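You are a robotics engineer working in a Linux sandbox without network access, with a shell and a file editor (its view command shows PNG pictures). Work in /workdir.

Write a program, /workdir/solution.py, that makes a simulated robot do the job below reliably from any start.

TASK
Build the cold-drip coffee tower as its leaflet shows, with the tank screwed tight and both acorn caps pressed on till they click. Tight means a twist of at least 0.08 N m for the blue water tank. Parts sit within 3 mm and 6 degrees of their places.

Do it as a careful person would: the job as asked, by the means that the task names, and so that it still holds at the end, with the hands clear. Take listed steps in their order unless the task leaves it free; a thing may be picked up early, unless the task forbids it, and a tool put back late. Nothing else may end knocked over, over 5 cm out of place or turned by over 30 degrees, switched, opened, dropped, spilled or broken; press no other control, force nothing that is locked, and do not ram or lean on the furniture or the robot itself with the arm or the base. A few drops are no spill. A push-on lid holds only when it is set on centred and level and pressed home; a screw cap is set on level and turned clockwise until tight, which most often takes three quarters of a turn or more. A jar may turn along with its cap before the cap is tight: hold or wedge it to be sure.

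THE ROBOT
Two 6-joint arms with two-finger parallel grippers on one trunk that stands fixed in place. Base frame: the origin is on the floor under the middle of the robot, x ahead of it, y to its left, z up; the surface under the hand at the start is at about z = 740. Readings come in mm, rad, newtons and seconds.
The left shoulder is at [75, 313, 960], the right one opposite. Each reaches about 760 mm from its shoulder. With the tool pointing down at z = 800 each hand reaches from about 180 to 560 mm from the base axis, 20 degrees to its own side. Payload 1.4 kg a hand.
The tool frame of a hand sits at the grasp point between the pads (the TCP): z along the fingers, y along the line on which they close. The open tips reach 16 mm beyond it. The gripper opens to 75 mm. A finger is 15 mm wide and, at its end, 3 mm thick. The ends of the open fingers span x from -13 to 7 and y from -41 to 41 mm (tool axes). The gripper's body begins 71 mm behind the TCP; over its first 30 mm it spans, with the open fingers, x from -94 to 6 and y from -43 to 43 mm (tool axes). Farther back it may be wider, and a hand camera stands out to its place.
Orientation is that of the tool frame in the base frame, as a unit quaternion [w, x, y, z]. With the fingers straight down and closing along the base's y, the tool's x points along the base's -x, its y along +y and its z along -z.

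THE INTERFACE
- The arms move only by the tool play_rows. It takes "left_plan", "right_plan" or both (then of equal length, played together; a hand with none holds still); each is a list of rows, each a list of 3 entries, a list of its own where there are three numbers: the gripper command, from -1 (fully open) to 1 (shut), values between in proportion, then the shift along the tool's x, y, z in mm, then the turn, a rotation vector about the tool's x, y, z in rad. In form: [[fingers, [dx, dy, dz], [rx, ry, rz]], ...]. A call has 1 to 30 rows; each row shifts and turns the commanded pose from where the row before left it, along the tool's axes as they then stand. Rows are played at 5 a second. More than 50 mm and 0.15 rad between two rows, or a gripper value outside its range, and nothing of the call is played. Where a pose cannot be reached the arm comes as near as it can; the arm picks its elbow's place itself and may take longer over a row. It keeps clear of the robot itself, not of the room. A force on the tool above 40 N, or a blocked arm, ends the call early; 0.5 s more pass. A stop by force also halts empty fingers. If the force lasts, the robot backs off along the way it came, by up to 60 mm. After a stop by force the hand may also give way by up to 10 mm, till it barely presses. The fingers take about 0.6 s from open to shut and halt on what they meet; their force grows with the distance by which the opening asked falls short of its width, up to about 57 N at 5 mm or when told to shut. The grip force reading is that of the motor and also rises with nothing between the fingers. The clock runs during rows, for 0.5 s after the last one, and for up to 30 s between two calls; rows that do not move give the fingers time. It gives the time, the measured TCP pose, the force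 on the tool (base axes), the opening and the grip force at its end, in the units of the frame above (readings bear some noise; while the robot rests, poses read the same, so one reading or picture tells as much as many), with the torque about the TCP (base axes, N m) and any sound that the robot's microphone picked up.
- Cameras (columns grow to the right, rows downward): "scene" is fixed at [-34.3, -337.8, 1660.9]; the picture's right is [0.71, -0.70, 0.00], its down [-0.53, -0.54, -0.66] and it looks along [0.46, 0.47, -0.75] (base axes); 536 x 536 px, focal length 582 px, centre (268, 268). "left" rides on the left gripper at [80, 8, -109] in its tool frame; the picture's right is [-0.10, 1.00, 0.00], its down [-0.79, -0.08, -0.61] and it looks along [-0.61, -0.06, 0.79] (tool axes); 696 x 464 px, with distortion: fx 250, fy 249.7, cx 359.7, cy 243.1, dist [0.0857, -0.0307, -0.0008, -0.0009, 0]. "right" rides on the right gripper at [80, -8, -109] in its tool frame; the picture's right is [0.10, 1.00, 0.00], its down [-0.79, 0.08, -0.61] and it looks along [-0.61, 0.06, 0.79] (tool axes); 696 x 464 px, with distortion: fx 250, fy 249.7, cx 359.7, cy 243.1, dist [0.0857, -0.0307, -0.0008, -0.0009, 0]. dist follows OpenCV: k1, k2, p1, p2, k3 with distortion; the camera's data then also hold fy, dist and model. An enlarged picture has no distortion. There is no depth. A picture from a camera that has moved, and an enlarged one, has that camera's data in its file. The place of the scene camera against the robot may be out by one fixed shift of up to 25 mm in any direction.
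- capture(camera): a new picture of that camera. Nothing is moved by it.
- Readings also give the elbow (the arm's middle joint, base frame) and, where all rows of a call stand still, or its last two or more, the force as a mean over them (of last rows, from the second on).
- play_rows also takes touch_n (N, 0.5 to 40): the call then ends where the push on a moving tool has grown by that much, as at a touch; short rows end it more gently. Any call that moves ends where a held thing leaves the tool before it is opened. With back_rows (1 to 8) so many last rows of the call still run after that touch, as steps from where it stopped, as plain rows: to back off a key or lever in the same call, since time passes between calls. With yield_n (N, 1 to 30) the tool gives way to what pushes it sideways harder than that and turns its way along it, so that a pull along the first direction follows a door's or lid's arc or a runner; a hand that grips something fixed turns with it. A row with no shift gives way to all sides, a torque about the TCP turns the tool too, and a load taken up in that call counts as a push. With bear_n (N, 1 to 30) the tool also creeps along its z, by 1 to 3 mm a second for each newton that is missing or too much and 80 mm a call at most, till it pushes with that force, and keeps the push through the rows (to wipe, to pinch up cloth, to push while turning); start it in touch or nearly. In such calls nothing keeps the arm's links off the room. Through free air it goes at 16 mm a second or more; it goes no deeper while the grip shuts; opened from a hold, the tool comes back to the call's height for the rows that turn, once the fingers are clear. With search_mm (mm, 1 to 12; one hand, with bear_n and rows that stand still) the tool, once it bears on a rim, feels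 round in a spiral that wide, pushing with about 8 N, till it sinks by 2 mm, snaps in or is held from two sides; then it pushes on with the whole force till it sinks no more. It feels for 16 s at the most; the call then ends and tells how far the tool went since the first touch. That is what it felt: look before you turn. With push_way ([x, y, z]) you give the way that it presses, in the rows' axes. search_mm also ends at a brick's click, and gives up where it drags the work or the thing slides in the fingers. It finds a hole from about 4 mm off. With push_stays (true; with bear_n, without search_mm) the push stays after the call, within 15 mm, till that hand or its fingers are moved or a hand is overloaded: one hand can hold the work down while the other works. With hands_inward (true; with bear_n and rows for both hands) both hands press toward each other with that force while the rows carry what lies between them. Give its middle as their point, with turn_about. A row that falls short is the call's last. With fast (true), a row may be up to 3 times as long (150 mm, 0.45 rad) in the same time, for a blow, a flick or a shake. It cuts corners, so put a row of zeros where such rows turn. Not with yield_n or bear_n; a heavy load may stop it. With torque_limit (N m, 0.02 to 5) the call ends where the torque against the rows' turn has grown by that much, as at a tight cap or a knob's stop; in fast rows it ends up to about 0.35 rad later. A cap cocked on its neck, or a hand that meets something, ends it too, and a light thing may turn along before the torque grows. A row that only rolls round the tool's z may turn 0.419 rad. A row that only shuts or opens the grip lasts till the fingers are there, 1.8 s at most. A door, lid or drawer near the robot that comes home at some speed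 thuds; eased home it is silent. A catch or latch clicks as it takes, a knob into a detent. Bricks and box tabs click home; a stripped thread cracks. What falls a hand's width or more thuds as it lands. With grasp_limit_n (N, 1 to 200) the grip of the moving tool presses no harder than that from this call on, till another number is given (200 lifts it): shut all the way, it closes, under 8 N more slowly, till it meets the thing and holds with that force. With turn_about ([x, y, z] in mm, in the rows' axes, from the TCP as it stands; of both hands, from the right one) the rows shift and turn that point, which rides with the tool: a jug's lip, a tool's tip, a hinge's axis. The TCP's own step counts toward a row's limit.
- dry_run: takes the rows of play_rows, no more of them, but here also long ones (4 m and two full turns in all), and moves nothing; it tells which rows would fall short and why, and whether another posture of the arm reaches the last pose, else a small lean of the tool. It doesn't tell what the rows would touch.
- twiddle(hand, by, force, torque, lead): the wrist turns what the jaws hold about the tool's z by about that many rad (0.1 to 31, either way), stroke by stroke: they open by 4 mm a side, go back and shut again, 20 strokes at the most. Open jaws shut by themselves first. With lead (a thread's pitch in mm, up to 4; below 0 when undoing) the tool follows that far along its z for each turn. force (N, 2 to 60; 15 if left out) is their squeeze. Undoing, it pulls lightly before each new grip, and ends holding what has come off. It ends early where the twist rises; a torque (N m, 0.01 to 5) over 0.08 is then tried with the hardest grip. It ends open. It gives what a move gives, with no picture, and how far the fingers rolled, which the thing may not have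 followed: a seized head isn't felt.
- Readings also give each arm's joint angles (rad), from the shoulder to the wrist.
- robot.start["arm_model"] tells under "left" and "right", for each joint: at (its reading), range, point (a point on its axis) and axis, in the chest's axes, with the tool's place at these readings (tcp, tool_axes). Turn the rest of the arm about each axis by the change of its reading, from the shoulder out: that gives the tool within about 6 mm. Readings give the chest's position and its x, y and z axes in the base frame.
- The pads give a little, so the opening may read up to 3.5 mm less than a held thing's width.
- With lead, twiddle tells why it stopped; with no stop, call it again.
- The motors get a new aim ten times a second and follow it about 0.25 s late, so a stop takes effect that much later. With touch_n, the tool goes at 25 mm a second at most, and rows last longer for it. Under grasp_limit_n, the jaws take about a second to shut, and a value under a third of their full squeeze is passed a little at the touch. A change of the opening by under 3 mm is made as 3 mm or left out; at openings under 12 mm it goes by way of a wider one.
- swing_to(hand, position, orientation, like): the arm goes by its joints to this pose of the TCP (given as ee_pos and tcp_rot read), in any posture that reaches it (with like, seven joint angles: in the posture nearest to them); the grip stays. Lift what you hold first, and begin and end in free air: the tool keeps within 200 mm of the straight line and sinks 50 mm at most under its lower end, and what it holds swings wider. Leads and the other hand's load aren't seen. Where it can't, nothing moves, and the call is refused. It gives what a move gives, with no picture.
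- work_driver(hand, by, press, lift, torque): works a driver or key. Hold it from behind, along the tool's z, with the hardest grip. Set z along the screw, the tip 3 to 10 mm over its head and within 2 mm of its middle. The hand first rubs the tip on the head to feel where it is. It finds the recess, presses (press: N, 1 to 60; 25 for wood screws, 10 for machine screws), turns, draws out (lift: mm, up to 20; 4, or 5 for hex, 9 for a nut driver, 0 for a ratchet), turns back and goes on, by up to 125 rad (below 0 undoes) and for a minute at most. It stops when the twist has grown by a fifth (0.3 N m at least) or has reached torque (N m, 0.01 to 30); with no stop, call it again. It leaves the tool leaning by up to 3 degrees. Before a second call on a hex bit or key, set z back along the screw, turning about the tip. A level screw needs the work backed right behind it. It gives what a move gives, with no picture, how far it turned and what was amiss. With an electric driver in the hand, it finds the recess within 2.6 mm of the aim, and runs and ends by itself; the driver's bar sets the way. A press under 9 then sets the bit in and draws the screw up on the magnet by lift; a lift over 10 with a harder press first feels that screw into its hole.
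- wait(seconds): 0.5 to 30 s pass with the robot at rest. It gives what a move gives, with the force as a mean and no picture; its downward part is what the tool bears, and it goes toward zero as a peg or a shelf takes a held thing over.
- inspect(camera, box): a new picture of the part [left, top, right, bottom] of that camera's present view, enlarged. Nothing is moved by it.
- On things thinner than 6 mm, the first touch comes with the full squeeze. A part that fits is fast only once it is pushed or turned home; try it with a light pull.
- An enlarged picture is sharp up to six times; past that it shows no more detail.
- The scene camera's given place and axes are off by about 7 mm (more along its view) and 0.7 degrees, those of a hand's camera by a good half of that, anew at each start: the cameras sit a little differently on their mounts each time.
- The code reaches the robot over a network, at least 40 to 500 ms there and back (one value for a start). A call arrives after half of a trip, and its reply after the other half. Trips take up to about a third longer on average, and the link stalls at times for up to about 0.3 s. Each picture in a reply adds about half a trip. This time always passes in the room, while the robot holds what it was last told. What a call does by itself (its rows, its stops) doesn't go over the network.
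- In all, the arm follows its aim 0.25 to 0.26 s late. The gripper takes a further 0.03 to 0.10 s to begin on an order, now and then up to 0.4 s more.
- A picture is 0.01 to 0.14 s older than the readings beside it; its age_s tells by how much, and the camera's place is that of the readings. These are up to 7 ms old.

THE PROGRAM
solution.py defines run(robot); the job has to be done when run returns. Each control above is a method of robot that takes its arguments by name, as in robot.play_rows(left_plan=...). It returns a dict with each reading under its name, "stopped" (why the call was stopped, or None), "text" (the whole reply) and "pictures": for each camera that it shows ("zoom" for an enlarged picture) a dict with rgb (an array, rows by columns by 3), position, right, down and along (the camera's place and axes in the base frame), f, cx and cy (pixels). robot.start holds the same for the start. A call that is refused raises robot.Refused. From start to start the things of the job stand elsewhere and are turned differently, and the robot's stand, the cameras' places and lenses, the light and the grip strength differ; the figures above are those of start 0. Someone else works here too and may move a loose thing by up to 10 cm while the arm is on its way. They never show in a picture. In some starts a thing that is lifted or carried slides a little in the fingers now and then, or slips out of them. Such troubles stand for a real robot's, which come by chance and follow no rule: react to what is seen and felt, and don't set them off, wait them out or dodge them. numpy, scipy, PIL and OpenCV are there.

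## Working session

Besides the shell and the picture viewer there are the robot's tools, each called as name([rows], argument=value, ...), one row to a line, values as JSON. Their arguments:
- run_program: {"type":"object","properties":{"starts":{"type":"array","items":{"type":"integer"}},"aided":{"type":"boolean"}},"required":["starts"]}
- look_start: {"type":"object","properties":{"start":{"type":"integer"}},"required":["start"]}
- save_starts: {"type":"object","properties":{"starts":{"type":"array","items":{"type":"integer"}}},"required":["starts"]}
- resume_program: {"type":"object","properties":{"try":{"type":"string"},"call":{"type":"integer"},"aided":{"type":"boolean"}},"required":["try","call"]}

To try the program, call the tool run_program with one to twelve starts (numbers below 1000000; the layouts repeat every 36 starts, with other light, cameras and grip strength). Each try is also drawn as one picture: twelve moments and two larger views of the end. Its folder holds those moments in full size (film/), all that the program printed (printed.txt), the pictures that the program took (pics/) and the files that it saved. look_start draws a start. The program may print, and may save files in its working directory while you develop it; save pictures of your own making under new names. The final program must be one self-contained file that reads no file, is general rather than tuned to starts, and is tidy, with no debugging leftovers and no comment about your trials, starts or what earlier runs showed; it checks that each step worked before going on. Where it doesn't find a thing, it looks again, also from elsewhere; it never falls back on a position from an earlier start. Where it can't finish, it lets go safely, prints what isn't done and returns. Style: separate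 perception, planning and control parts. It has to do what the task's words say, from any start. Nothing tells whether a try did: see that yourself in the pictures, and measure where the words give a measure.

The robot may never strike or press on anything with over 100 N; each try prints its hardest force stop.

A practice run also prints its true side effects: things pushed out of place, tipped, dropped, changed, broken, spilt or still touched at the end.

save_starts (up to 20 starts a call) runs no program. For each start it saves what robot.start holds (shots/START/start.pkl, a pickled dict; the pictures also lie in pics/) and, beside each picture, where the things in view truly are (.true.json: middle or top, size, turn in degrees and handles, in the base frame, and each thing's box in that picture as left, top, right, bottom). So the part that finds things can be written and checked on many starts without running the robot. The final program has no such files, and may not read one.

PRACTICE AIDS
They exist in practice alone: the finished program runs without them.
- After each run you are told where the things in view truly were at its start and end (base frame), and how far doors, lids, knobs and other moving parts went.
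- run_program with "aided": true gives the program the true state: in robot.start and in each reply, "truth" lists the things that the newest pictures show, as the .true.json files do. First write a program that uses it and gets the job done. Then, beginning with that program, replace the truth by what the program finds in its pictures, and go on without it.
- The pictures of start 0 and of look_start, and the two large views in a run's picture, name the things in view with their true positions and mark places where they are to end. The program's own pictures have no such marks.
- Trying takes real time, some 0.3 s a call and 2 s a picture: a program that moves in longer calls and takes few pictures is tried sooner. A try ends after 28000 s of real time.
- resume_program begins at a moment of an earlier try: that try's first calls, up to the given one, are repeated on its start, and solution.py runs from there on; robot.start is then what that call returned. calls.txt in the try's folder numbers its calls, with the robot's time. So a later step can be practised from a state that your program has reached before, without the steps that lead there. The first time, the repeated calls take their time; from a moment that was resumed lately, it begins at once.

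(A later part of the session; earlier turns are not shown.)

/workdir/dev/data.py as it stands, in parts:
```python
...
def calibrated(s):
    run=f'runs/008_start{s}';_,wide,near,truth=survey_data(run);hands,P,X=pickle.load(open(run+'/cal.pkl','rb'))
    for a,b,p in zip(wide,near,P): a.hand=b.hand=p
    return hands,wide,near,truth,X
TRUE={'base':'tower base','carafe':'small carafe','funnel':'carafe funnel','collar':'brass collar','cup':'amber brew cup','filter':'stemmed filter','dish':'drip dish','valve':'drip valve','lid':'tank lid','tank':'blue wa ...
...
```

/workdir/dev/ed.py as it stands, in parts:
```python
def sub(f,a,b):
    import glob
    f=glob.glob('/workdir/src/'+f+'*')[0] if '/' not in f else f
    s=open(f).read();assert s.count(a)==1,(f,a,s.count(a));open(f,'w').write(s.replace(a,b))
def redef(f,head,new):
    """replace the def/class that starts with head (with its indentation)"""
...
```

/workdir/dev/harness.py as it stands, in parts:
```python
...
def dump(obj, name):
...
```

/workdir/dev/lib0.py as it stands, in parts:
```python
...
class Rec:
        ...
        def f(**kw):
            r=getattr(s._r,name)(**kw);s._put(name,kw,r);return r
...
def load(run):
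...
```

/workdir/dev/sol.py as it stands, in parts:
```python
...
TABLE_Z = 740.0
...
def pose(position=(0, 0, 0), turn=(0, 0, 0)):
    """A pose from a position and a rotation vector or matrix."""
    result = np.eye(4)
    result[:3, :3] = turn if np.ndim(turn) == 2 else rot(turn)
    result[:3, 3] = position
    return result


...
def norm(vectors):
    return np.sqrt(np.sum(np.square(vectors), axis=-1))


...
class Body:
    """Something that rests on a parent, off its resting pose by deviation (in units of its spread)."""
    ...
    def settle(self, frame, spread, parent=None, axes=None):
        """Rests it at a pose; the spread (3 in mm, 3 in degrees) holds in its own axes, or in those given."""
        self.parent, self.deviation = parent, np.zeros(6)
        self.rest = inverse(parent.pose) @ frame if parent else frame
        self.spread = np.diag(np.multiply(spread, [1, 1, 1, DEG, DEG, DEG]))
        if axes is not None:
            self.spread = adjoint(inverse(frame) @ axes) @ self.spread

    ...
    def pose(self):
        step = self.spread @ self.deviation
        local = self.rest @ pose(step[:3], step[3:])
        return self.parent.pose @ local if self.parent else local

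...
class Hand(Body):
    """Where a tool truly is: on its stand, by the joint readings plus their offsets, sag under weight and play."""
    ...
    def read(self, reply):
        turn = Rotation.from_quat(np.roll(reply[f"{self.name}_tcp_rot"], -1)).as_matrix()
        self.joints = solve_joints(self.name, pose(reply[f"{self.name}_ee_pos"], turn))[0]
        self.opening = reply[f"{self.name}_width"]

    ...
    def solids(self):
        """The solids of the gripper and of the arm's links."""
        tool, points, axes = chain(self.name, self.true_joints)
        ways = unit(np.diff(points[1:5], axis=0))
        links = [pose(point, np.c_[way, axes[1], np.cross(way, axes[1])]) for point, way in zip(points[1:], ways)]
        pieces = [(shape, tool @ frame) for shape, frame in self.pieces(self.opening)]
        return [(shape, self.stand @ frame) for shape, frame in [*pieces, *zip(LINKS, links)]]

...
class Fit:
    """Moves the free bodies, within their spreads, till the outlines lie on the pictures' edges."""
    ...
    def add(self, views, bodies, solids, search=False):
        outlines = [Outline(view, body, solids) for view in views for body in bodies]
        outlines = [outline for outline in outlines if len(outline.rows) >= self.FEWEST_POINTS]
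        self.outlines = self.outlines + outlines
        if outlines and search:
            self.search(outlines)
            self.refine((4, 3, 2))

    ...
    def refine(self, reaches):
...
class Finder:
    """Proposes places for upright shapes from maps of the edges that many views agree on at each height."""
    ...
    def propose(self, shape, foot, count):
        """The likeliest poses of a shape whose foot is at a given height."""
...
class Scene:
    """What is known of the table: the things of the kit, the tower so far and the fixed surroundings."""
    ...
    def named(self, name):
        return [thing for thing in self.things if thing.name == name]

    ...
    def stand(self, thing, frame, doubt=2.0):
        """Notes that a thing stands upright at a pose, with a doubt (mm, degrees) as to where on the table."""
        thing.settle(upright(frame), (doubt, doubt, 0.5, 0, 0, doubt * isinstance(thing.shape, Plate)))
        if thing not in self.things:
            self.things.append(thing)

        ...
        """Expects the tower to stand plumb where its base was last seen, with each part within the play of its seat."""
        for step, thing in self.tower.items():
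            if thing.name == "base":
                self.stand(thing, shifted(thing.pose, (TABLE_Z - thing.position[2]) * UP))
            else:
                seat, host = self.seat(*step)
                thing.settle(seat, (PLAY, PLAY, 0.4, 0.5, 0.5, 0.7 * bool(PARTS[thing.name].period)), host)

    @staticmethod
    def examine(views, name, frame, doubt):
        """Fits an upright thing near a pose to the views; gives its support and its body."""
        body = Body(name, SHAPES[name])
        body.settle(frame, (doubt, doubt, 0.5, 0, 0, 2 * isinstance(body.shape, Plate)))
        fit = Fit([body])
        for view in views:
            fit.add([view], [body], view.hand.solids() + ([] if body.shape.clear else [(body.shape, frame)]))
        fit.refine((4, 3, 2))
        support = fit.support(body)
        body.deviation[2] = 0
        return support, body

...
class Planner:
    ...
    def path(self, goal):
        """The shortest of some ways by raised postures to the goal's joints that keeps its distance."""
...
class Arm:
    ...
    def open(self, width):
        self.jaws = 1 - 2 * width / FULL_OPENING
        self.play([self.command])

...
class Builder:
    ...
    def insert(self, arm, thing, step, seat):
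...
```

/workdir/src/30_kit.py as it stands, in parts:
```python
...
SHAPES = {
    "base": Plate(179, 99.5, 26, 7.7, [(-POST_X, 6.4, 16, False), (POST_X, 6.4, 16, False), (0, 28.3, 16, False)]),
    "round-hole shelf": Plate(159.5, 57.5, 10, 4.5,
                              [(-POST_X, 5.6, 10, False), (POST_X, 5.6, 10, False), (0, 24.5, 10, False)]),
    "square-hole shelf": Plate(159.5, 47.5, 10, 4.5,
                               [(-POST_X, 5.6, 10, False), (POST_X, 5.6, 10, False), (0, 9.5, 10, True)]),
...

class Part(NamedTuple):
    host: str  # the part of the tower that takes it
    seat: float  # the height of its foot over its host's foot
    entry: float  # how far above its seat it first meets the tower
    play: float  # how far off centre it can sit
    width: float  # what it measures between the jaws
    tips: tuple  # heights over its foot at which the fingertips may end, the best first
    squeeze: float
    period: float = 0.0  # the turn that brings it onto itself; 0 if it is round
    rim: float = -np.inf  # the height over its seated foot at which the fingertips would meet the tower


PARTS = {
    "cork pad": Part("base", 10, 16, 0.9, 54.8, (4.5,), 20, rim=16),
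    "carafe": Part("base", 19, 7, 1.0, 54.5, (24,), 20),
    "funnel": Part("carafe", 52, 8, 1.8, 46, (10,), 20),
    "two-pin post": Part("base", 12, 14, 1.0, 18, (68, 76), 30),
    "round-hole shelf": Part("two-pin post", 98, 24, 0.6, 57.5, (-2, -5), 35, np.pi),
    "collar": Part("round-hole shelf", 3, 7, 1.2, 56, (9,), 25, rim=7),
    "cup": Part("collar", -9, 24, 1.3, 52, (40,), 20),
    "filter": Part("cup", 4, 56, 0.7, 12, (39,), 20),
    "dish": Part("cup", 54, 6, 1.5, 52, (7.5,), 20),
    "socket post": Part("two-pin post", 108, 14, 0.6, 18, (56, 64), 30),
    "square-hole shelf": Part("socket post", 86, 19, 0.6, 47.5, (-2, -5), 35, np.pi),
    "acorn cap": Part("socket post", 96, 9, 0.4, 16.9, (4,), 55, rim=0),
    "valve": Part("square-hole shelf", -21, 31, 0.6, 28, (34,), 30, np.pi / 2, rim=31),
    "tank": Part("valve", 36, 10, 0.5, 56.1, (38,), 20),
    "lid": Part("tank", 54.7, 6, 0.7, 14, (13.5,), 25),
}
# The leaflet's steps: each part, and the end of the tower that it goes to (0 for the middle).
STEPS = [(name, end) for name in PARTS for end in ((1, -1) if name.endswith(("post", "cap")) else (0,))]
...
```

```bash
cd /workdir && cat src/42_* dev/harness.py dev/t1.py dev/mock.py build.py dev/e2.py dev/bench.py dev/replay.py dev/ed.py
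```

```text
def locate_camera(hand, views):
    """Corrects a camera's mount by the gripper's edges, which alone stay sharp in the mean of its views."""
    mean = copy.copy(views[0])
    mean.image, mean.hand = np.rint(sum(view.image.astype(np.float32) for view in views) / len(views)).astype(np.uint8), hand
    gripper = Body("gripper", Wire(np.multiply(GRIPPER_EDGES, [1, SIDE[hand.name], 1])))
    gripper.settle(hand.pose, (3.5, 3.5, 3.5, 0.3, 0.3, 0.3), hand)
    fit = Fit([gripper])
    fit.add(mean, [gripper], [], search=True)
    fit.refine((3, 2, 2))
    if fit.support(gripper) > 0.7:
        hand.mount = inverse(gripper.pose) @ hand.pose @ hand.mount


def feature_tracks(views):
    """Follows spots of texture through the views: for each sighting its view, its spot and its pixel."""
    sift = cv2.SIFT_create(1600, contrastThreshold=0.01, enable_precise_upscale=True)
    pixels, looks = [], []
    for view in views:
        spots, look = sift.detectAndCompute(cv2.cvtColor(view.image, cv2.COLOR_RGB2GRAY), view.free_of_gripper())
        pixels.append(np.array([spot.pt for spot in spots]))
        looks.append(np.sqrt(look / look.sum(axis=1, keepdims=True)))
    starts = np.cumsum([0] + [len(spots) for spots in pixels])
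    links = []
    for a, b in itertools.combinations(range(len(views)), 2):
        unlike = 1 - looks[a] @ looks[b].T
        best, two = unlike.argmin(axis=1), np.partition(unlike, 1, axis=1)[:, :2]
        first = np.nonzero((two[:, 0] < 0.64 * two[:, 1]) & (two[:, 0] <= unlike.min(axis=0)[best]))[0]
        if len(first) >= 20:
            agree = cv2.findEssentialMat(views[a].rays(pixels[a][first])[:, :2], views[b].rays(pixels[b][best[first]])[:, :2],
                                         np.eye(3), cv2.USAC_MAGSAC, 0.999, 0.7 / views[a].focal)[1]
            if agree is not None and agree.sum() >= 15:
                links.append(np.c_[starts[a] + first, starts[b] + best[first]][agree.ravel() > 0])
    links = np.vstack(links).T
    labels = connected_components(coo_matrix((np.ones(links.shape[1]), links), (starts[-1],) * 2), directed=False)[1]
    kept = np.bincount(labels)[labels] >= 3
    view_of = np.repeat(np.arange(len(views)), np.diff(starts))
    return view_of[kept], np.unique(labels[kept], return_inverse=True)[1], np.vstack(pixels)[kept]


def summed(index, values, count):
    """Sums the values that share an index."""
    picker = coo_matrix((np.ones(len(index)), (index, np.arange(len(index)))), (count, len(index)))
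    return (picker @ values.reshape(len(index), -1)).reshape(count, *values.shape[1:])


class Calibration:
    """Finds each arm's reading errors by a bundle adjustment of wide views through the arms' kinematics.

    Unknown for a hand: joint offsets, sags, its stand, the camera's turn about the TCP and its focal length.
    Unknown for a view: the joints' play. A spot is a direction and a nearness as seen from MIDDLE.
    What ties all this to the base frame is that a tool pointing down is read at nearly its true place.
    """
    SPREAD = np.r_[np.array([1, 1, 1, 3, 2, 3, 0, 0.3, 0.3, 0.8, 1.5, 0.5]) * DEG, 30, 30, 30,
                   np.array([0.3, 2, 1, 0.2, 0.2, 0.2]) * DEG, 0.001]
    USUAL_SAG = np.array([0, 1.1, 0.2, 3.0, 7.6, 0.5]) * DEG
    DOWNWARD_AT = [(300, 250, 980), (400, 300, 850), (400, 150, 780), (500, 200, 780)]
    DOWNWARD_ERROR, DOWNWARD_SPREAD = np.array([1.0, 0.0, 1.7]), np.array([1.5, 3.5, 0.8])
    MIDDLE = np.array([300.0, 100.0, 1050.0])

    def __init__(self, hands, views):
        self.hands, self.views, self.mounts = hands, views, [hand.mount for hand in hands]
        self.downward = []
        for hand, (x, y, z) in itertools.product(hands, self.DOWNWARD_AT):
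            self.downward.append(copy.copy(hand))
            self.downward[-1].joints = solve_joints(hand.name, tool_pose((x, y * SIDE[hand.name], z), 0, 0))[0]
        self.postures = [view.hand for view in views] + self.downward
        self.values = np.zeros(len(hands) * len(self.SPREAD) + 6 * len(self.postures))
        self.view_of, self.spot_of, pixels = feature_tracks(views)
        self.rays = views[0].rays(pixels)
        cameras = np.array([view.camera for view in views])[self.view_of]
        guesses = cameras[:, :3, 3] - self.MIDDLE + 700 * np.einsum("nij,nj->ni", cameras[:, :3, :3], unit(self.rays))
        self.spots = unit(summed(self.spot_of, np.c_[guesses / 1000, np.ones(len(guesses))], self.spot_of.max() + 1))

    def publish(self):
        """Writes the values into the hands, and returns how each posture's twist and lens depend on them."""
        size = len(self.SPREAD)
        basis = np.zeros((len(self.postures), 7, len(self.values)))
        for number, (hand, mount) in enumerate(zip(self.hands, self.mounts)):
            own = slice(number * size, (number + 1) * size)
            offsets, sag, shift, lean, turn, lens = np.split(self.values[own] * self.SPREAD, [6, 12, 15, 18, 21])
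            found = dict(offsets=offsets, sag=sag + self.USUAL_SAG, stand=pose(shift, lean),
                         mount=pose(turn=turn) @ mount, lens=1 + lens[0])
            vars(hand).update(found)
            for index, posture in enumerate(self.postures):
                if posture.name == hand.name:
                    play = len(self.hands) * size + 6 * index + np.arange(6)
                    vars(posture).update(found, deviation=self.values[play])
                    joints = posture.joint_twists()
                    basis[index, :, own] = self.SPREAD * block_diag(
                        np.c_[joints, joints * posture.levers(posture.joints), np.eye(6), adjoint(posture.pose)[:, 3:]], 1)
                    basis[index][:6, play] = posture.twists()
        return basis.reshape(-1, len(self.values))

    def downward_terms(self):
        """The normal equations (a matrix with its right side) that hold each downward tool near its reading."""
        terms = []
        for posture in self.downward:
            miss = forward(posture.name, posture.joints)[:3, 3] + self.DOWNWARD_ERROR - posture.position
            rows = np.c_[np.eye(3), np.cross(posture.position, np.eye(3)), np.zeros(3), miss] / self.DOWNWARD_SPREAD[:, None]
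            terms.append(rows.T[:7] @ rows)
        return terms

    def improve(self, tolerance):
        """One Gauss-Newton step with the spots eliminated; gives the misses (px) before it."""
        basis, count = self.publish(), len(self.postures)
        cameras = np.array([view.camera for view in self.views])[self.view_of]
        lenses = np.array([view.hand.lens for view in self.views])[self.view_of]
        eyes, spots = cameras[:, :3, 3], self.spots[self.spot_of]
        rays = unit(np.c_[self.rays[:, :2], lenses])
        seen = np.einsum("nij,nj->ni", cameras[:, :3, :3], rays)
        sight = spots[:, :3] + spots[:, 3:] * (self.MIDDLE - eyes) / 1000
        way = unit(sight)
        across = (np.eye(3) - way[:, :, None] * way[:, None]) / norm(sight)[:, None, None]
        by_spot = np.concatenate([across, across @ (self.MIDDLE - eyes)[..., None] / 1000], axis=2)
        by_shift = -across * spots[:, 3:, None] / 1000
        by_turn = np.cross(eyes[:, None], by_shift) + np.cross(np.eye(3), seen[:, None])
        by_lens = (seen * rays[:, 2:] - cameras[:, :3, 2]) * rays[:, 2:]
        misses = norm(seen - way) * self.views[0].focal
        weights = self.views[0].focal / max(0.4, tolerance / 2) / np.sqrt(1 + (misses / tolerance) ** 2)
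        rows = np.concatenate([by_spot, by_shift, by_turn, by_lens[..., None], (seen - way)[..., None]], axis=2)
        rows *= weights[:, None, None]
        products = rows.transpose(0, 2, 1) @ rows
        of_spot = summed(self.spot_of, products[:, :4], len(self.spots))
        of_view = np.vstack([summed(self.view_of, products[:, 4:11, 4:], len(self.views)), self.downward_terms()])
        mixed = summed(self.spot_of * count + self.view_of, products[:, 4:11, :4], len(self.spots) * count)
        mixed = mixed.reshape(len(self.spots), -1, 4)
        loose = np.linalg.inv(of_spot[..., :4] + np.eye(4) + 1e6 * self.spots[:, :, None] * self.spots[:, None])
        passed = mixed @ loose
        matrix = block_diag(*of_view[..., :7]) - np.tensordot(passed, mixed, axes=([0, 2], [0, 2]))
        pull = of_view[..., 7].ravel() - np.einsum("mij,mj->i", passed, of_spot[..., 11])
        step = np.linalg.solve(basis.T @ matrix @ basis + np.eye(len(self.values)), basis.T @ pull - self.values)
        self.values = self.values + step
        self.spots = unit(self.spots + np.einsum("mij,mj->mi", loose, of_spot[..., 11] - (basis @ step) @ mixed))
        return misses

    def solve(self):
        """Calibrates the hands; gives the share of sightings explained, and the spots that are well placed."""
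        for tolerance in np.maximum(60 * 0.65 ** np.arange(20), 0.4):
            misses = self.improve(tolerance)
        self.publish()
        sure = (np.bincount(self.spot_of, misses < 0.7) >= 4) & (self.spots[:, 3] > 0.1)
        return np.mean(misses < 0.7), self.MIDDLE + 1000 * self.spots[sure, :3] / self.spots[sure, 3:]
# appended to the program in development
import sys, os, pickle, time, traceback
sys.path.insert(0, '/workdir/dev')
import lib0
cv2.setNumThreads(1)
np.set_printoptions(precision=1, suppress=True, linewidth=220)
DEV = dict(n=0, calls=0, t=0.0)
class Rec(lib0.Rec):
    def _put(s, name, kw, r):
        DEV['calls'] += name != 'start'; DEV['t'] = r.get('time_s', DEV['t'])
        if r.get('truth'): DEV['truth'] = r['truth']
        extra = [l for l in r.get('text', '').split('\n') if l and not l.startswith(('left', 'right', 'chest', 'time'))]
        if name not in ('inspect', 'start', 'capture') and (extra or r.get('stopped')): print('   TEXT', DEV['calls'], r.get('stopped'), extra)
        super()._put(name, kw, r)
def overlay(view, outlines):
    im = np.ascontiguousarray(view.image[..., ::-1])
    for o in outlines:
        if o.view is view:
            for a, k in zip(o.project()[0], o.matches()):
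                if np.all(np.abs(a) < 5000): cv2.circle(im, (int(a[0]*16), int(a[1]*16)), 14, (0,255,0) if k else (0,0,255), -1, cv2.LINE_AA, 4)
    return im[::-1, ::-1]
def six(T): return np.r_[T[:3, 3], rotvec(T) / DEG]
def dump(obj, name):
    import types
    mod = sys.modules.setdefault('sol', types.ModuleType('sol'))
    for k, v in list(globals().items()):
        if isinstance(v, type) and v.__module__ in (__name__, 'sol'): v.__module__ = 'sol'; setattr(mod, k, v)
    class P(pickle.Pickler):
        def persistent_id(s, o):
            if isinstance(o, (Lathe, Plate)): return next((k for k, v in SHAPES.items() if v is o), None)
    with open(name, 'wb') as f: P(f).dump(obj)
def undump(name):
    class U(pickle.Unpickler):
        def persistent_load(s, k): return SHAPES[k]
        def find_class(s, m, n): return globals()[n] if m == 'sol' else super().find_class(m, n)
    return U(open(name, 'rb')).load()
def wrap(cls, name):
    def deco(f):
        old = getattr(cls, name); setattr(cls, name, lambda *a, **k: f(old, *a, **k))
    return deco
@wrap(Eyes, 'close_up')
def _(old, self, *a, **k):
    v = old(self, *a, **k); DEV.setdefault('views', []).append((v, DEV['calls'])); return v
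@wrap(Eyes, 'look')
def _(old, self, hands, points, groups, *a, **k):
    DEV['n'] += 1; DEV['views'] = []; t = time.process_time(); thing = groups[-1][-1]; before = thing.pose
    dump((self.scene, hands, points, groups), 'L/%03d.pkl' % DEV['n'])
    fit = old(self, hands, points, groups, *a, **k)
    line = '  look %d c%d t%.0f cpu%.1f %s sup %.2f moved %s' % (DEV['n'], DEV['calls'], DEV['t'], time.process_time() - t, thing.name[:7], fit.support(thing), np.r_[thing.position - before[:3, 3], rotvec(thing.pose @ inverse(before)) / DEG])
    if len(groups) > 1:
        line += ' tower ' + ' '.join('%d' % (100 * fit.support(b)) for b in groups[0])
        if DEV.get('step'): line += ' off seat %s tilt %.1f' % (thing.position - self.scene.seat(*DEV['step'])[0][:3, 3], tilt_of(thing.pose) / DEG)
    line += ' hand ' + ' '.join('%.1f' % norm(h.deviation) for h in hands)
    print(line)
    cv2.imwrite('L/%03d.jpg' % DEV['n'], np.hstack([cv2.resize(overlay(v, fit.outlines), (696, 464)) for v, _ in DEV['views']]))
    pickle.dump([(c, v.nominal_focal, v.centre) for v, c in DEV['views']], open('L/%03d.views' % DEV['n'], 'wb'))
    return fit
@wrap(Arm, 'steer')
def _(old, self, tool, point, *a, **k):
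    c = DEV['calls']; r = old(self, tool, point, *a, **k)
    print('   steer', DEV['calls'] - c, r, apply(self.hand.pose, point) - apply(tool, point), 'rot', rotvec(self.hand.pose @ inverse(tool)) / DEG); return r
@wrap(Arm, 'call')
def _(old, self, *a, **k):
    self.robot.tag = dict(h=self.hand.name, before=self.command, where=[f.name for f in traceback.extract_stack()[-14:] if f.name not in ('_', '<lambda>')]); return old(self, *a, **k)
@wrap(Arm, 'shut')
def _(old, self, *a, **k):
    p = self.hand.pose; r = old(self, *a, **k); T = self.hand.pose
    print('   shut', self.hand.name, self.hand.opening, 'tilt %.0f head %.0f' % (np.arccos(-T[2,2]) / DEG, np.arctan2(T[1,2], T[0,2]) / DEG), 'hand moved', six(inverse(p) @ T)); return r
def begin(robot, state=None):
    sys.stdout = open('out.txt', 'w', buffering=1); os.makedirs('L', exist_ok=True)
    robot = Rec(robot); B = Builder(robot)
    if state:
        scene, arms = undump(state); B.hands = scene.hands; B.scene = B.eyes.scene = scene
        for n, arm in B.arms.items():
            arm.hand, arm.hands = B.hands[n], list(B.hands.values()); arm.command, arm.jaws, arm.in_step = arms[n]
    return B
def checkpoint(B, name):
    dump((B.scene, {n: (a.command, a.jaws, a.in_step) for n, a in B.arms.items()}), 'L/state_%s.pkl' % name); print('CHECKPOINT', name, 'call', DEV['calls'], 't', DEV['t'], 'cpu %.0f' % time.process_time())
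def fail():
    e = sys.exc_info()[1]; print('FAIL', repr(e), [(f.name, f.lineno) for f in traceback.extract_tb(e.__traceback__) if f.name not in ('_', '<lambda>')])
def run(robot):
    B = begin(robot)
    try:
        B.survey(); checkpoint(B, 'survey')
        for k, step in enumerate(STEPS):
            DEV['step'] = step; print('STEP', step); B.build(step); checkpoint(B, k)
    except Exception: fail(); checkpoint(B, 'end')
import sys; sys.path.insert(0,'/workdir/dev')
from data import *
import sol,traceback,glob
class U(pickle.Unpickler):
    def persistent_load(s,k): return SHAPES[k]
def undump(f): return U(open(f,'rb')).load()
START=pickle.load(open('/workdir/shots/0/start.pkl','rb'))
rng=np.random.default_rng(0)
class Fake:
    Refused=RuntimeError
    def __init__(s): s.start=START;s.T={h:lib0.readpose(START,h) for h in HANDS};s.w={h:75. for h in HANDS};s.t=0;s.worst=(99,)
    def reply(s):
        r=dict(stopped=None,text='a click')
        for h,T in s.T.items(): r[h+'_ee_pos']=T[:3,3];r[h+'_tcp_rot']=np.roll(Rotation.from_matrix(T[:3,:3]).as_quat(),1);r[h+'_width']=s.w[h];r[h+'_moment']=[0,0,0];r[h+'_wrist_force']=[0,0,0]
        return r
    def wait(s,**k): return s.reply()
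    def play_rows(s,**k):
        for h in HANDS:
            for g,d,w in k.get(h+'_plan',[]):
                assert norm(np.array(d))<=50 and norm(np.array(w))<=0.15,'row too long'
                s.T[h]=s.T[h]@pose(d,w);s.t+=0.2
                assert solve_joints(h,s.T[h])[1]>0,'unreachable row'
                H=s.B.hands[h];p=apply(H.at(solve_joints(h,s.T[h])[0]).pose,PINCH)
                near=[PARTS[t.name].width for t in s.B.scene.things if t.name==s.name and norm((t.position-p)[:2])<8 and -5<(p-t.position)[2]<t.shape.height+5]
                s.w[h]=max([(1-g)*37.5]+near+[PARTS[t.name].width for t in s.B.scene.held_by(H)])
        s.t+=0.7;return s.reply()
class FakeFit:
    def support(s,b): return 0.8
def look(self,hands,points,groups,*a,**k):
    t=groups[-1][-1]
    if isinstance(t.parent,Hand): t.deviation=rng.normal(0,0.1,6)
    return FakeFit()
Eyes.look=look;Arm.FRICTION_LAG=np.zeros(6);Arm.strain_for=lambda s,f,p:np.zeros(6)
def desc(T): return '%.0f/%+.0f'%(np.degrees(np.arccos(-T[2,2])),np.degrees(np.arctan2(T[1,2],T[0,2])))
def play(S,label,verbose=True):
    R=Fake();B=R.B=Builder(R);B.scene=B.eyes.scene=S;B.hands=S.hands;S.begin_tower();log=[];t0=time.time()
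    for t in S.things: t.shape=SHAPES[t.name]
    for n,a in B.arms.items(): a.hand,a.hands=S.hands[n],list(S.hands.values());a.hand.read(START)
    pick=B.pick;draw=B.draw_nearer
    B.pick=lambda arm,thing,tool:(log.append(thing.name[:3]+arm.hand.name[0].upper()+desc(tool)),pick(arm,thing,tool))
    B.draw_nearer=lambda *a:(log.append('DRAW'),draw(*a))
    sol.print=lambda *a,**k:None
    try:
        for step in STEPS: R.name=step[0];B.build(step)
        print(label,'ok %.0fs cpu %.0f'%(R.t,time.time()-t0),' '.join(l for l in log if verbose or l[3]!='L'))
    except Exception as e: print(label,'FAIL',step,repr(e),[f.name for f in traceback.extract_tb(e.__traceback__)][1:],' '.join(log[-3:]))
if __name__=='__main__':
    for s in sys.argv[1:]: play(pickle.load(open(f'tmp/scene{s}.pkl','rb')),s)
import glob,sys
src=''.join(open(f).read() for f in sorted(glob.glob('/workdir/src/*.py')))
H=open('/workdir/dev/harness.py').read()
open('/workdir/dev/sol.py','w').write(src)
if len(sys.argv)>1:
    open('/workdir/solution.py','w').write(src+('' if sys.argv[1]=='final' else '\n\n'+H+open(sys.argv[1]).read()))
def run(robot):
    B = begin(robot)
    A = B.arms; R = A['left'].robot; point = np.array([8., 0, 25])
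    def both(routes, tag):
        kw = {}
        for n, route in routes.items():
            a = A[n]; kw[n + '_plan'] = [[0.0, s[:3, 3].tolist(), rotvec(s).tolist()] for s in a.steps([a.command, *route])]; a.command = route[-1]
        R.tag = dict(what=tag, cmd={n: a.command for n, a in A.items()}); r = R.play_rows(**kw)
        for a in A.values(): a.hand.read(r)
    V = dict(A=([1,1,1,8,8,8], 0.8, 2.5, 1), B=([1,1,1,8,8,8], 0.45, 2.5, 1), C=([1,1,1,1,1,1], 0.45, 2.5, 1), D=([1,1,1,0,0,0], 0.45, 2.5, 1),
             E=([0,1,0,1,1,0], 0.45, 2.5, 1), F=([1,1,1,1,1,1], 0.45, 2.5, 3), G=([1,0.02,1,1,0,0], 0.45, 2.5, 1))
    for z, tilt in ((985, 25), (900, 25)):
        for v, (w, gain, step, rows) in V.items():
            goal = {n: tool_pose((470, 200 * SIDE[n], z), tilt * DEG, -10 * DEG * SIDE[n]) for n in A}
            q = {n: solve_joints(n, goal[n])[0] for n in A}; q0 = {n: solve_joints(n, shifted(goal[n], 25 * UP))[0] for n in A}
            k = 20 if v == 'A' else 6
            both({n: [*np.linspace(A[n].command, q0[n], k)[1:], *np.linspace(q0[n], q[n], 4)[1:]] for n in A}, 'go')
            out = {n: [] for n in A}
            for i in range(15):
                routes = {}
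                for n, a in A.items():
                    miss = apply(goal[n], point) - apply(a.hand.pose, point); out[n].append(-miss)
                    J = a.jacobian(point); G = J.T * np.array(w)[:, None]
                    routes[n] = list(np.linspace(a.command, a.command + G @ np.linalg.solve(J @ G, np.r_[gain * miss[:2], -step]), rows + 1)[1:])
                both(routes, v)
            pickle.dump((z, v, out), open('res.pkl', 'ab'))
from replay import *
import collections
S=collections.defaultdict(list)
for run in sys.argv[1:]:
    for k in looks(run):
        (scene,hands,points,groups,*_),views,truth=load_look(run,k)
        if len(groups)>1: scene.straighten()
        t=time.process_time();fit=eyes_for(scene,views).look(hands,points,groups);t=time.process_time()-t
        thing=groups[-1][-1];kind='tower' if len(groups)>1 else 'held' if isinstance(thing.parent,Hand) else 'stand'
        S[thing.name,kind].append(fit.support(thing));bad=[];E=[]
        for b in sum(groups,[]):
            c=apply(b.pose,(0,0,b.shape.height/2));T=[np.array(x['centre']) for x in truth if x['name']==TRUE.get(b.name,b.name)]
            e=min((c-x for x in T),key=norm) if T else None
            if fit.count(b)>=32:
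                if e is not None and norm(e)<40: E.append((b,e))
                if fit.support(b)<0.4 and not b.shape.clear and b.name not in('cork pad','filter') or b is thing and fit.support(b)<0.5: bad.append('%s %d/%.2f'%(b.name[:6],fit.count(b),fit.support(b)))
        if len(E)>1:
            m=np.median([e for _,e in E],axis=0);bad+=['%s off %s %.2f'%(b.name[:6],(e-m).round(1),fit.support(b)) for b,e in E if norm(e-m)>1.7]
        if bad or t>2.5: print(run,k,kind,thing.name[:6],'%.1fs'%t,bad)
for kind in ('stand','held','tower'): print(kind,' '.join('%s %.2f'%(k[0][:4],min(v)) for k,v in S.items() if k[1]==kind))
import sys; sys.path.insert(0,'/workdir/dev')
from data import *
import glob,sol
np.set_printoptions(precision=2,suppress=True,linewidth=220)
class U(pickle.Unpickler):
    def persistent_load(s,k): return SHAPES[k]
def undump(f): return U(open(f,'rb')).load()
@functools.lru_cache(2)
def log(run): return lib0.load('/workdir/runs/'+run)
def looks(run): return sorted(int(os.path.basename(f)[:3]) for f in glob.glob(f'/workdir/runs/{run}/L/*.views'))
def load_look(run,k):
    d=undump(f'/workdir/runs/{run}/L/{k:03d}.pkl');V=pickle.load(open(f'/workdir/runs/{run}/L/{k:03d}.views','rb'))
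    L=log(run);views=[View(pic(L[c]['r']['pictures']['zoom']),h) for (c,_,_),h in zip(V,d[1])]
    return d,views,L[V[-1][0]]['r'].get('truth') or []
def eyes_for(scene,views):
    E=Eyes(None,scene);it=iter(views);E.close_up=lambda h,p:next(it);return E
def overlay(view, outlines):
    return draw(view,outlines)[::-1,::-1]
def sub(f,a,b):
    import glob
    f=glob.glob('/workdir/src/'+f+'*')[0] if '/' not in f else f
    s=open(f).read();assert s.count(a)==1,(f,a,s.count(a));open(f,'w').write(s.replace(a,b))
def redef(f,head,new):
    """replace the def/class that starts with head (with its indentation)"""
    import glob,re
    f=glob.glob('/workdir/src/'+f+'*')[0] if '/' not in f else f
    L=open(f).read().split('\n');I=[i for i,l in enumerate(L) if l.startswith(head)];assert len(I)==1,(f,head,I)
    i=I[0];ind=len(head)-len(head.lstrip());j=i+1
    while j<len(L) and (not L[j].strip() or len(L[j])-len(L[j].lstrip())>ind): j+=1
    while not L[j-1].strip(): j-=1
    if not new:
        while j<len(L)-1 and not L[j].strip(): j+=1
    open(f,'w').write('\n'.join(L[:i]+(new.strip('\n').split('\n') if new else [])+L[j:]))
```

```bash
cd /workdir; cat dev/brief.py dev/truth.py dev/events.py dev/tails.sh; sed -n 1,45p dev/lib0.py; df -h . | tail -1; du -sh runs
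```

```text
import sys,re
on=False
for l in open(f'/workdir/runs/{sys.argv[1]}/out.txt'):
    if l.startswith('STEP'): on=len(sys.argv)<3 or any(k in l for k in sys.argv[2:])
    if on and not l.startswith('CHECK'):
        l=re.sub(r'cpu\S+ |(?<=tower )(0 )+| rot \[.*?\]| hand moved.*| t\d+','',l);l=re.sub(r'-?0\. ',' 0 ',l);print(re.sub(r' +',' ',l).replace('[ ','[').replace(' ]',']').rstrip())
import sys; sys.path.insert(0,'/workdir/dev')
import lib0,numpy as np
L=lib0.load('/workdir/runs/'+sys.argv[1]);last=None
for n in range(int(sys.argv[2]),min(int(sys.argv[3])+1,len(L))):
    r=L[n]['r'];T=[(t['name'][:9],[int(x) for x in t['centre']],t['yaw'],t['tilt']) for t in r.get('truth',[]) or [] if any(k in t['name'] for k in sys.argv[4:])]
    h=(L[n]['tag'] or {}).get('h','left')
    if T!=last or L[n]['name']!='inspect': print(n,L[n]['name'][:4],r.get(h+'_ee_pos',''),r.get(h+'_width',''),' '.join('%s%s%d/%d'%t for t in T).replace(', ',',') if T!=last else '')
    last=T
# things that moved while no hand was shut on them
import sys,glob; sys.path.insert(0,'/workdir/dev')
import lib0,numpy as np
for run in sorted(glob.glob('/workdir/runs/%s*'%sys.argv[1])):
    L=lib0.load(run);last={};print(run.split('/')[-1])
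    for n,e in enumerate(L):
        r=e['r']
        if 'left_ee_pos' in r: S=r
        T=r.get('truth') or []
        for t in T:
            if 'post' in t['name'] or 'cap' in t['name']: continue
            c=np.array(t['centre']);d=min(np.linalg.norm(c-S[h+'_ee_pos']) for h in ('left','right'))
            if t['name'] in last:
                m,c0,d0=last[t['name']]
                if np.linalg.norm(c-c0)>8 and d>60: print('  ',t['name'],'calls',m,n,c0,c,'tilt',t['tilt'],'hand dist %.0f > %.0f'%(d0,d),'t',S['time_s'],(e['tag'] or {}).get('where',[])[-6:-2])
            last[t['name']]=(n,c,d)
#!/bin/bash
# usage: tails.sh run [lines]
for d in /workdir/runs/$1_start*; do echo "== $(basename $d)"; grep -E "TEXT" $d/out.txt | cut -c1-260 | head -${3:-8}; tac $d/out.txt | sed '/^STEP/q' | tac | tail -${2:-6} | cut -c1-300; done
import numpy as np, pickle, time
from scipy.spatial.transform import Rotation as Rot
np.set_printoptions(precision=3,suppress=True,linewidth=200)
SIDE={'left':1,'right':-1}
def rv(v): return Rot.from_rotvec(v).as_matrix()
def vr(R): return Rot.from_matrix(R).as_rotvec()
def pose(R,t):
    T=np.eye(4);T[:3,:3]=R;T[:3,3]=t;return T
def inv(T): return pose(T[:3,:3].T,-T[:3,:3].T@T[:3,3])
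R0=np.array([[0,0,1.],[0,1,0],[-1,0,0]])
LO=np.array([-2.583,-1.535,0.035,-1.535,0.035,-2.059]);HI=np.array([3.019,2.059,3.054,1.535,3.106,2.059])
def fk(hand,q):
    s=SIDE[hand]
    a=q[1]+q[2];b=a+q[3]
    r=20+264*np.sin(q[1])+245*np.sin(a)-60*np.cos(a)+74.05*np.sin(b)
    z=264*np.cos(q[1])+245*np.cos(a)+60*np.sin(a)+74.05*np.cos(b)
    Y=rv([0,0,-s*q[0]])
    R=Y@rv([0,b-np.pi/2,0])@rv([0,0,s*(q[4]-np.pi/2)])@rv([-s*q[5],0,0])@R0
    return pose(R,np.array([60,300*s,960])+Y@[r,0,z]+R@[44,0,166.3])
def ik(hand,T):
    s=SIDE[hand];R=T[:3,:3]
    W=T[:3,3]-R@[44,0,166.3]-[60,300*s,960]
    yaw=np.arctan2(W[1],W[0])
    M=rv([0,0,-yaw])@R@R0.T
    p,y,x=Rot.from_matrix(M).as_euler('YZX')
    b=p+np.pi/2
    r=np.hypot(W[0],W[1])-20-74.05*np.sin(b);z=W[2]-74.05*np.cos(b)
    L=np.hypot(245,60);d=np.hypot(r,z)
    c=(d*d-264**2-L*L)/(2*264*L)
    if abs(c)>1: return None
    e=np.arccos(c)
    q2=np.arctan2(r,z)-np.arctan2(L*np.sin(e),264+L*c)
    q3=e+np.arctan2(60,245)
    q=np.array([-s*yaw,q2,q3,b-q2-q3,np.pi/2+s*y,-s*x])
    if (q<LO).any() or (q>HI).any(): return None
    return q
def tool(p,tilt=0,az=0,roll=0):
    t,a,r=np.radians([tilt,az,roll])
    return pose(rv([0,0,a])@rv([0,-t,0])@np.diag([-1.,1,-1])@rv([0,0,r]),p)
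def readpose(r,h):
    q=r[h+'_tcp_rot'];return pose(Rot.from_quat(list(q[1:])+[q[0]]).as_matrix(),r[h+'_ee_pos'])
def readq(r,h): return np.delete(r[h+'_joint angles'],2)
def campose(p): return pose(np.array([p['right'],p['down'],p['along']]).T,p['position'])
class Rec:
    def __init__(s,robot):
/dev/vda        252G  2.6G   79G   4% /
1023M	runs
```

```bash
cd /workdir && cat > tmp/p1.py <<'EOF'
import sys; sys.path.insert(0,'dev')
from ed import *
sub('42','fit.add(mean, [gripper]','fit.add([mean], [gripper]')
sub('42','''            vars(hand).update(found)
''','''            vars(hand).update(found, spread=np.diag(self.LEEWAY * Hand.PLAY))
''')
sub('42','''    MIDDLE = np.array([300.0, 100.0, 1050.0])
''','''    MIDDLE = np.array([300.0, 100.0, 1050.0])
    LEEWAY = 1.5  # how much more than their play the joints may be off in postures other than the views'
''')
redef('30','class Part','''
class Part(NamedTuple):
    host: str  # the part of the tower that takes it
    seat: float  # the height of its foot over its host's foot
    width: float  # what it measures between the jaws
    tips: tuple  # heights over its foot at which the fingertips may end, the best first
    squeeze: float
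    period: float = 0.0  # the turn that brings it onto itself; 0 if it is round
    rim: float = -np.inf  # the height over its seated foot at which the fingertips would meet the tower
    lead: float = 0.0  # how far it goes into its host before the fit gets close

    @property
    def depth(self):
        """How far above its seat it is clear of its host."""
        return SHAPES[self.host].height - self.seat

    @property
    def entry(self):
        """How far above its seat it has to be centred."""
        return self.depth - self.lead
''')
s=open('src/30_kit.py').read()
a=s.index('PARTS = {');b=s.index('# The leaflet')
s=s[:a]+'''PARTS = {
    "cork pad": Part("base", 10, 54.8, (4.5,), 20, rim=16),
    "carafe": Part("base", 19, 54.5, (24,), 20),
    "funnel": Part("carafe", 52, 46, (10,), 20),
    "two-pin post": Part("base", 12, 18, (68, 76), 30),
    "round-hole shelf": Part("two-pin post", 98, 57.5, (-2, -5), 35, np.pi),
    "collar": Part("round-hole shelf", 3, 56, (9,), 25, rim=7),
    "cup": Part("collar", -9, 52, (40,), 20),
    "filter": Part("cup", 4, 12, (39,), 20, lead=33),
    "dish": Part("cup", 54, 52, (7.5,), 20),
    "socket post": Part("two-pin post", 108, 18, (56, 64), 30),
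    "square-hole shelf": Part("socket post", 86, 47.5, (-2, -5), 35, np.pi),
    "acorn cap": Part("socket post", 96, 16.9, (4,), 55, rim=0),
    "valve": Part("square-hole shelf", -21, 28, (34,), 30, np.pi / 2, rim=31, lead=9),
    "tank": Part("valve", 36, 56.1, (38,), 20),
    "lid": Part("tank", 54.7, 14, (13.5,), 25),
}
'''+s[b:]
open('src/30_kit.py','w').write(s)
EOF
python3 tmp/p1.py; cat dev/mkscene.py dev/data.py; sed -n 45,100p dev/lib0.py
```

```text
import sys; sys.path.insert(0,'/workdir/dev')
from data import *
for s in sys.argv[1:]:
    hands,wide,near,truth,X=calibrated(s);S=Scene(hands);t=time.time();m=S.take_stock(near);t1=time.time()
    S.add_posts(near);S.add_holders();S.add_leaflet(X);S.tower['base',0]=S.named('base')[0]
    print(s,m,'%.1f %.1f'%(t1-t,time.time()-t1),[(t.name[:3],int(t.position[1])) for t in S.things if 'post' in t.name],S.fixtures[-1][0].low.round(),S.fixtures[-1][0].high.round(),S.fixtures[-1][1][:3,3].round())
    pickle.dump(S,open(f'tmp/scene{s}.pkl','wb'))
import sys,os; sys.path.insert(0,'/workdir/dev')
os.environ['OPENBLAS_NUM_THREADS']='1'
from sol import *
import lib0,pickle,time
cv2.setNumThreads(1)
def pic(p): return dict(p,rgb=cv2.imread(p['file'])[...,::-1])
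def survey_data(run):
    L=lib0.load(run);hands={h:Hand(h,L[0]['r']) for h in HANDS};wide=[];near=[];truth={}
    for e in L:
        for t in e['r'].get('truth',[]) or []: truth[(t['name'],*t['centre'])]=t
        if 'left_ee_pos' in e['r']:
            for h in hands.values(): h.read(e['r'])
        if e['name']=='inspect' and len(near)<20:
            p=pic(e['r']['pictures']['zoom'])
            if e['kw']['box'][0]==0: wide.append(View(p,copy.copy(hands[e['kw']['camera']])))
            else: near.append(View(p,wide[-1].hand))
    return hands,wide,near,list(truth.values())
def calibrated(s):
    run=f'runs/008_start{s}';_,wide,near,truth=survey_data(run);hands,P,X=pickle.load(open(run+'/cal.pkl','rb'))
    for a,b,p in zip(wide,near,P): a.hand=b.hand=p
    return hands,wide,near,truth,X
TRUE={'base':'tower base','carafe':'small carafe','funnel':'carafe funnel','collar':'brass collar','cup':'amber brew cup','filter':'stemmed filter','dish':'drip dish','valve':'drip valve','lid':'tank lid','tank':'blue water tank'}
def draw(view,outlines,scale=1,crop=None):
    im=np.ascontiguousarray(view.image[...,::-1]);o=np.zeros(2);P=[(a.project()[0],a.matches()) for a in outlines if a.view is view]
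    if crop and P:
        u=np.vstack([p for p,_ in P]);c=(u.min(0)+u.max(0))/2;scale=crop/(np.ptp(u,axis=0).max()*1.2+8);o=crop/2-scale*c
        im=cv2.warpAffine(im,np.c_[np.eye(2)*scale,o],(crop,crop),flags=cv2.INTER_CUBIC)
    for p,m in P:
        for a,k in zip(p*scale+o,m): cv2.circle(im,(int(a[0]*16),int(a[1]*16)),14,(0,255,0) if k else (0,0,255),-1,cv2.LINE_AA,4)
    return im
    def __init__(s,robot):
        s._r=robot;s.start=robot.start;s.Refused=robot.Refused;s.f=open('log.pkl','wb');s.tag=None
        s._put('start',{},robot.start)
    def _put(s,name,kw,r):
        r=dict(r);r['pictures']={c:{k:v for k,v in p.items() if k!='rgb'} for c,p in r.get('pictures',{}).items()}
        pickle.dump(dict(name=name,kw=kw,r=r,tag=s.tag),s.f);s.f.flush()
    def __getattr__(s,name):
        def f(**kw):
            r=getattr(s._r,name)(**kw);s._put(name,kw,r);return r
        return f
def load(run):
    import glob
    out=[]
    with open(run+'/log.pkl','rb') as f:
        while True:
            try: out.append(pickle.load(f))
            except EOFError: break
    pics=[p for p in sorted(glob.glob(run+'/pics/*.png'),key=lambda p:int(p.split('/')[-1].split('_')[0])) if not p.split('/')[-1].startswith('000_')]
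    i=0
    for e in out[1:]:
        for c,p in e['r']['pictures'].items():
            if i<len(pics): p['file']=pics[i]
            i+=1
    return out
class Arm:
    def __init__(s,robot,h):
        s.robot=robot;s.h=h;s.r=robot.start;s.cmd=readpose(s.r,h);s.g=-1
    def rows(s,Ts):
        out=[];c=s.cmd
        for T in Ts:
            D=inv(c)@T;out.append([s.g,D[:3,3].tolist(),vr(D[:3,:3]).tolist()]);c=T
        return out
    def play(s,Ts,**kw):
        for i in range(0,len(Ts),30):
            rows=s.rows(Ts[i:i+30]);s.cmd=Ts[i:i+30][-1]
            s.robot.tag=dict(h=s.h,cmd=s.cmd)
            s.r=s.robot.play_rows(**{s.h+'_plan':rows},**kw)
            if s.r['stopped']: print('STOPPED',s.r['stopped']);break
        return s.r
    def jmove(s,T,hold=0):
        q0=ik(s.h,s.cmd);q1=ik(s.h,T)
        n=1
        while True:
            Ts=[fk(s.h,q0+(q1-q0)*k/n) for k in range(1,n+1)]
            if all(np.linalg.norm(r[1])<45 and np.linalg.norm(r[2])<0.14 for r in s.rows(Ts)): break
            n+=1
        return s.play(Ts+[T]*hold)
    def line(s,T,step=40,hold=0,**kw):
        D=inv(s.cmd)@T;w=vr(D[:3,:3]);n=int(max(np.linalg.norm(D[:3,3])/step,np.linalg.norm(w)/0.14))+1
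        return s.play([s.cmd@pose(rv(w*k/n),D[:3,3]*k/n) for k in range(1,n+1)]+[T]*hold,**kw)
    def grip(s,w,**kw):
        s.g=float(1-2*w/75);return s.play([s.cmd],**kw)
    @property
    def T(s): return readpose(s.r,s.h)
    @property
    def q(s): return readq(s.r,s.h)
```

```bash
cd /workdir && cat > tmp/p2.py <<'EOF'
import sys; sys.path.insert(0,'dev')
from ed import *
sub('44','''    @staticmethod
    def examine(views''','''    def examine(views''')
redef('44','    def examine','''
    def examine(self, views, name, frame, doubt):
        """Fits an upright thing near a pose to the views; gives its support and its pose."""
        body = Body(name, SHAPES[name])
        body.settle(frame, (doubt, doubt, 0.5, 0, 0, 2 * isinstance(body.shape, Plate)))
        others = [thing for thing in self.things if thing.name != name or norm(thing.position - body.position) > 10]
        screens = [(thing.shape, thing.pose) for thing in [body, *others] if not thing.shape.clear]
        fit = Fit([body])
        for view in views:
            fit.add([view], [body], view.hand.solids() + screens)
        fit.refine((4, 3, 2))
        support = fit.support(body)
        body.deviation[2] = 0
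        return support, body.pose
''')
EOF
python3 tmp/p2.py; python3 build.py; cat > dev/thr.py <<'EOF'
import sys; sys.path.insert(0,'/workdir/dev')
from data import *
for s in sys.argv[1:]:
    hands,wide,near,truth,X=calibrated(s);S=Scene(hands);t=time.process_time();finder=Finder(near,(250,-340),(850,730));R={}
    for name,(foot,proof) in S.FINDABLE.items():
        F=sorted((S.examine(near,name,f,3) for f in finder.propose(SHAPES[name],TABLE_Z+foot,8 if 'cap' in name else 3)),key=lambda o:-o[0])
        T=[np.array(x['centre']) for x in truth if x['name']==TRUE.get(name,name)]
        n=1+('cap' in name);good=F[:n];bad=[f for f in F[n:] if all(norm(f[1][:3,3]-g[1][:3,3])>4 for g in good)]
        if len(T)>=n and any(min(norm((g[1][:3,3]-c)[:2]) for c in T)>12 for g in good): print(s,name,'WRONG')
        R[name]=(min(g[0] for g in good),max([b[0] for b in bad]+[0]))
        for g in good: S.stand(Body(name,SHAPES[name]),g[1])
    rack=S.named('rack')[0]
    for name,foot in (('two-pin post',8),('socket post',6)):
        F=sorted(S.examine(near,name,rack.pose@pose((a,0,foot)),1.5)[0] for a in (-90,-30,30,90));R[name]=(F[2],F[1])
    pickle.dump(R,open(f'tmp/thr{s}.pkl','wb'));print(s,'%.1f'%(time.process_time()-t),end='; ',flush=True)
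EOF
(python3 dev/thr.py 2 3 4 5 6 7 & python3 dev/thr.py 8 9 10 11 12 13; wait); python3 - <<'EOF'
import pickle
R=[pickle.load(open(f'/workdir/tmp/thr{s}.pkl','rb')) for s in range(2,14)]
print()
for k in R[0]: print('%-18s'%k,' '.join('%2d/%2d'%(100*r[k][0],100*r[k][1]) for r in R))
EOF
```

```text
8 22.8; 2 23.0; 9 20.6; 3 20.6; 10 20.2; 4 20.6; 11 20.9; 5 20.7; 12 19.4; 6 20.0; 13 20.3; 7 19.9; 
base               78/37 81/39 75/34 81/36 83/36 84/39 84/39 62/28 73/34 72/36 77/34 85/39
round-hole shelf   79/38 79/37 79/39 80/43 81/37 83/42 83/38 72/33 69/35 81/40 83/42 82/39
square-hole shelf  80/49 80/46 80/49 86/50 87/49 88/52 86/48 77/47 69/42 88/52 83/51 86/51
rack               79/65 80/61 74/61 75/66 76/63 63/49 72/58 67/55 78/63 72/59 78/63 81/65
block              67/46 70/45 69/48 71/47 64/49 64/43 76/54 61/44 64/42 53/34 64/43 72/48
cork pad           65/35 69/31 58/30 64/28 60/30 35/27 58/29 58/27 45/25 58/34 74/31 77/30
carafe             64/14 65/13 62/16 68/ 9 67/17 64/13 60/15 61/16 60/20 69/15 66/12 73/17
funnel             72/24 75/26 66/27 68/23 76/33 75/29 77/30 65/26 67/29 73/26 68/23 78/30
collar             72/27 80/28 69/25 78/25 78/28 78/29 80/27 69/25 66/28 74/24 76/23 78/26
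cup                55/16 57/18 55/14 56/14 53/18 60/18 61/13 44/19 56/15 54/16 53/14 65/16
filter             65/14 72/11 61/12 62/15 69/15 74/11 70/15 56/16 62/13 56/13 65/12 75/15
dish               72/25 75/25 71/21 71/24 76/24 70/20 79/20 60/22 71/19 53/22 66/20 79/27
valve              79/15 80/18 79/18 81/18 76/20 77/17 80/18 67/17 78/18 72/17 71/17 84/19
tank               59/ 6 59/ 9 58/ 9 57/ 7 61/ 8 58/ 9 61/12 52/ 9 61/10 54/10 61/15 68/20
lid                74/21 78/26 68/23 70/29 68/28 69/29 76/30 72/26 73/26 63/21 70/24 79/26
acorn cap          71/31 66/18 69/20 71/21 68/22 59/21 81/25 72/30 76/30 53/23 58/26 86/22
two-pin post       70/53 75/53 75/65 72/64 76/52 87/53 84/52 65/43 81/57 80/57 68/54 80/64
socket post        73/54 73/56 77/63 68/56 67/58 77/61 81/61 59/47 77/56 72/57 57/55 77/60
```

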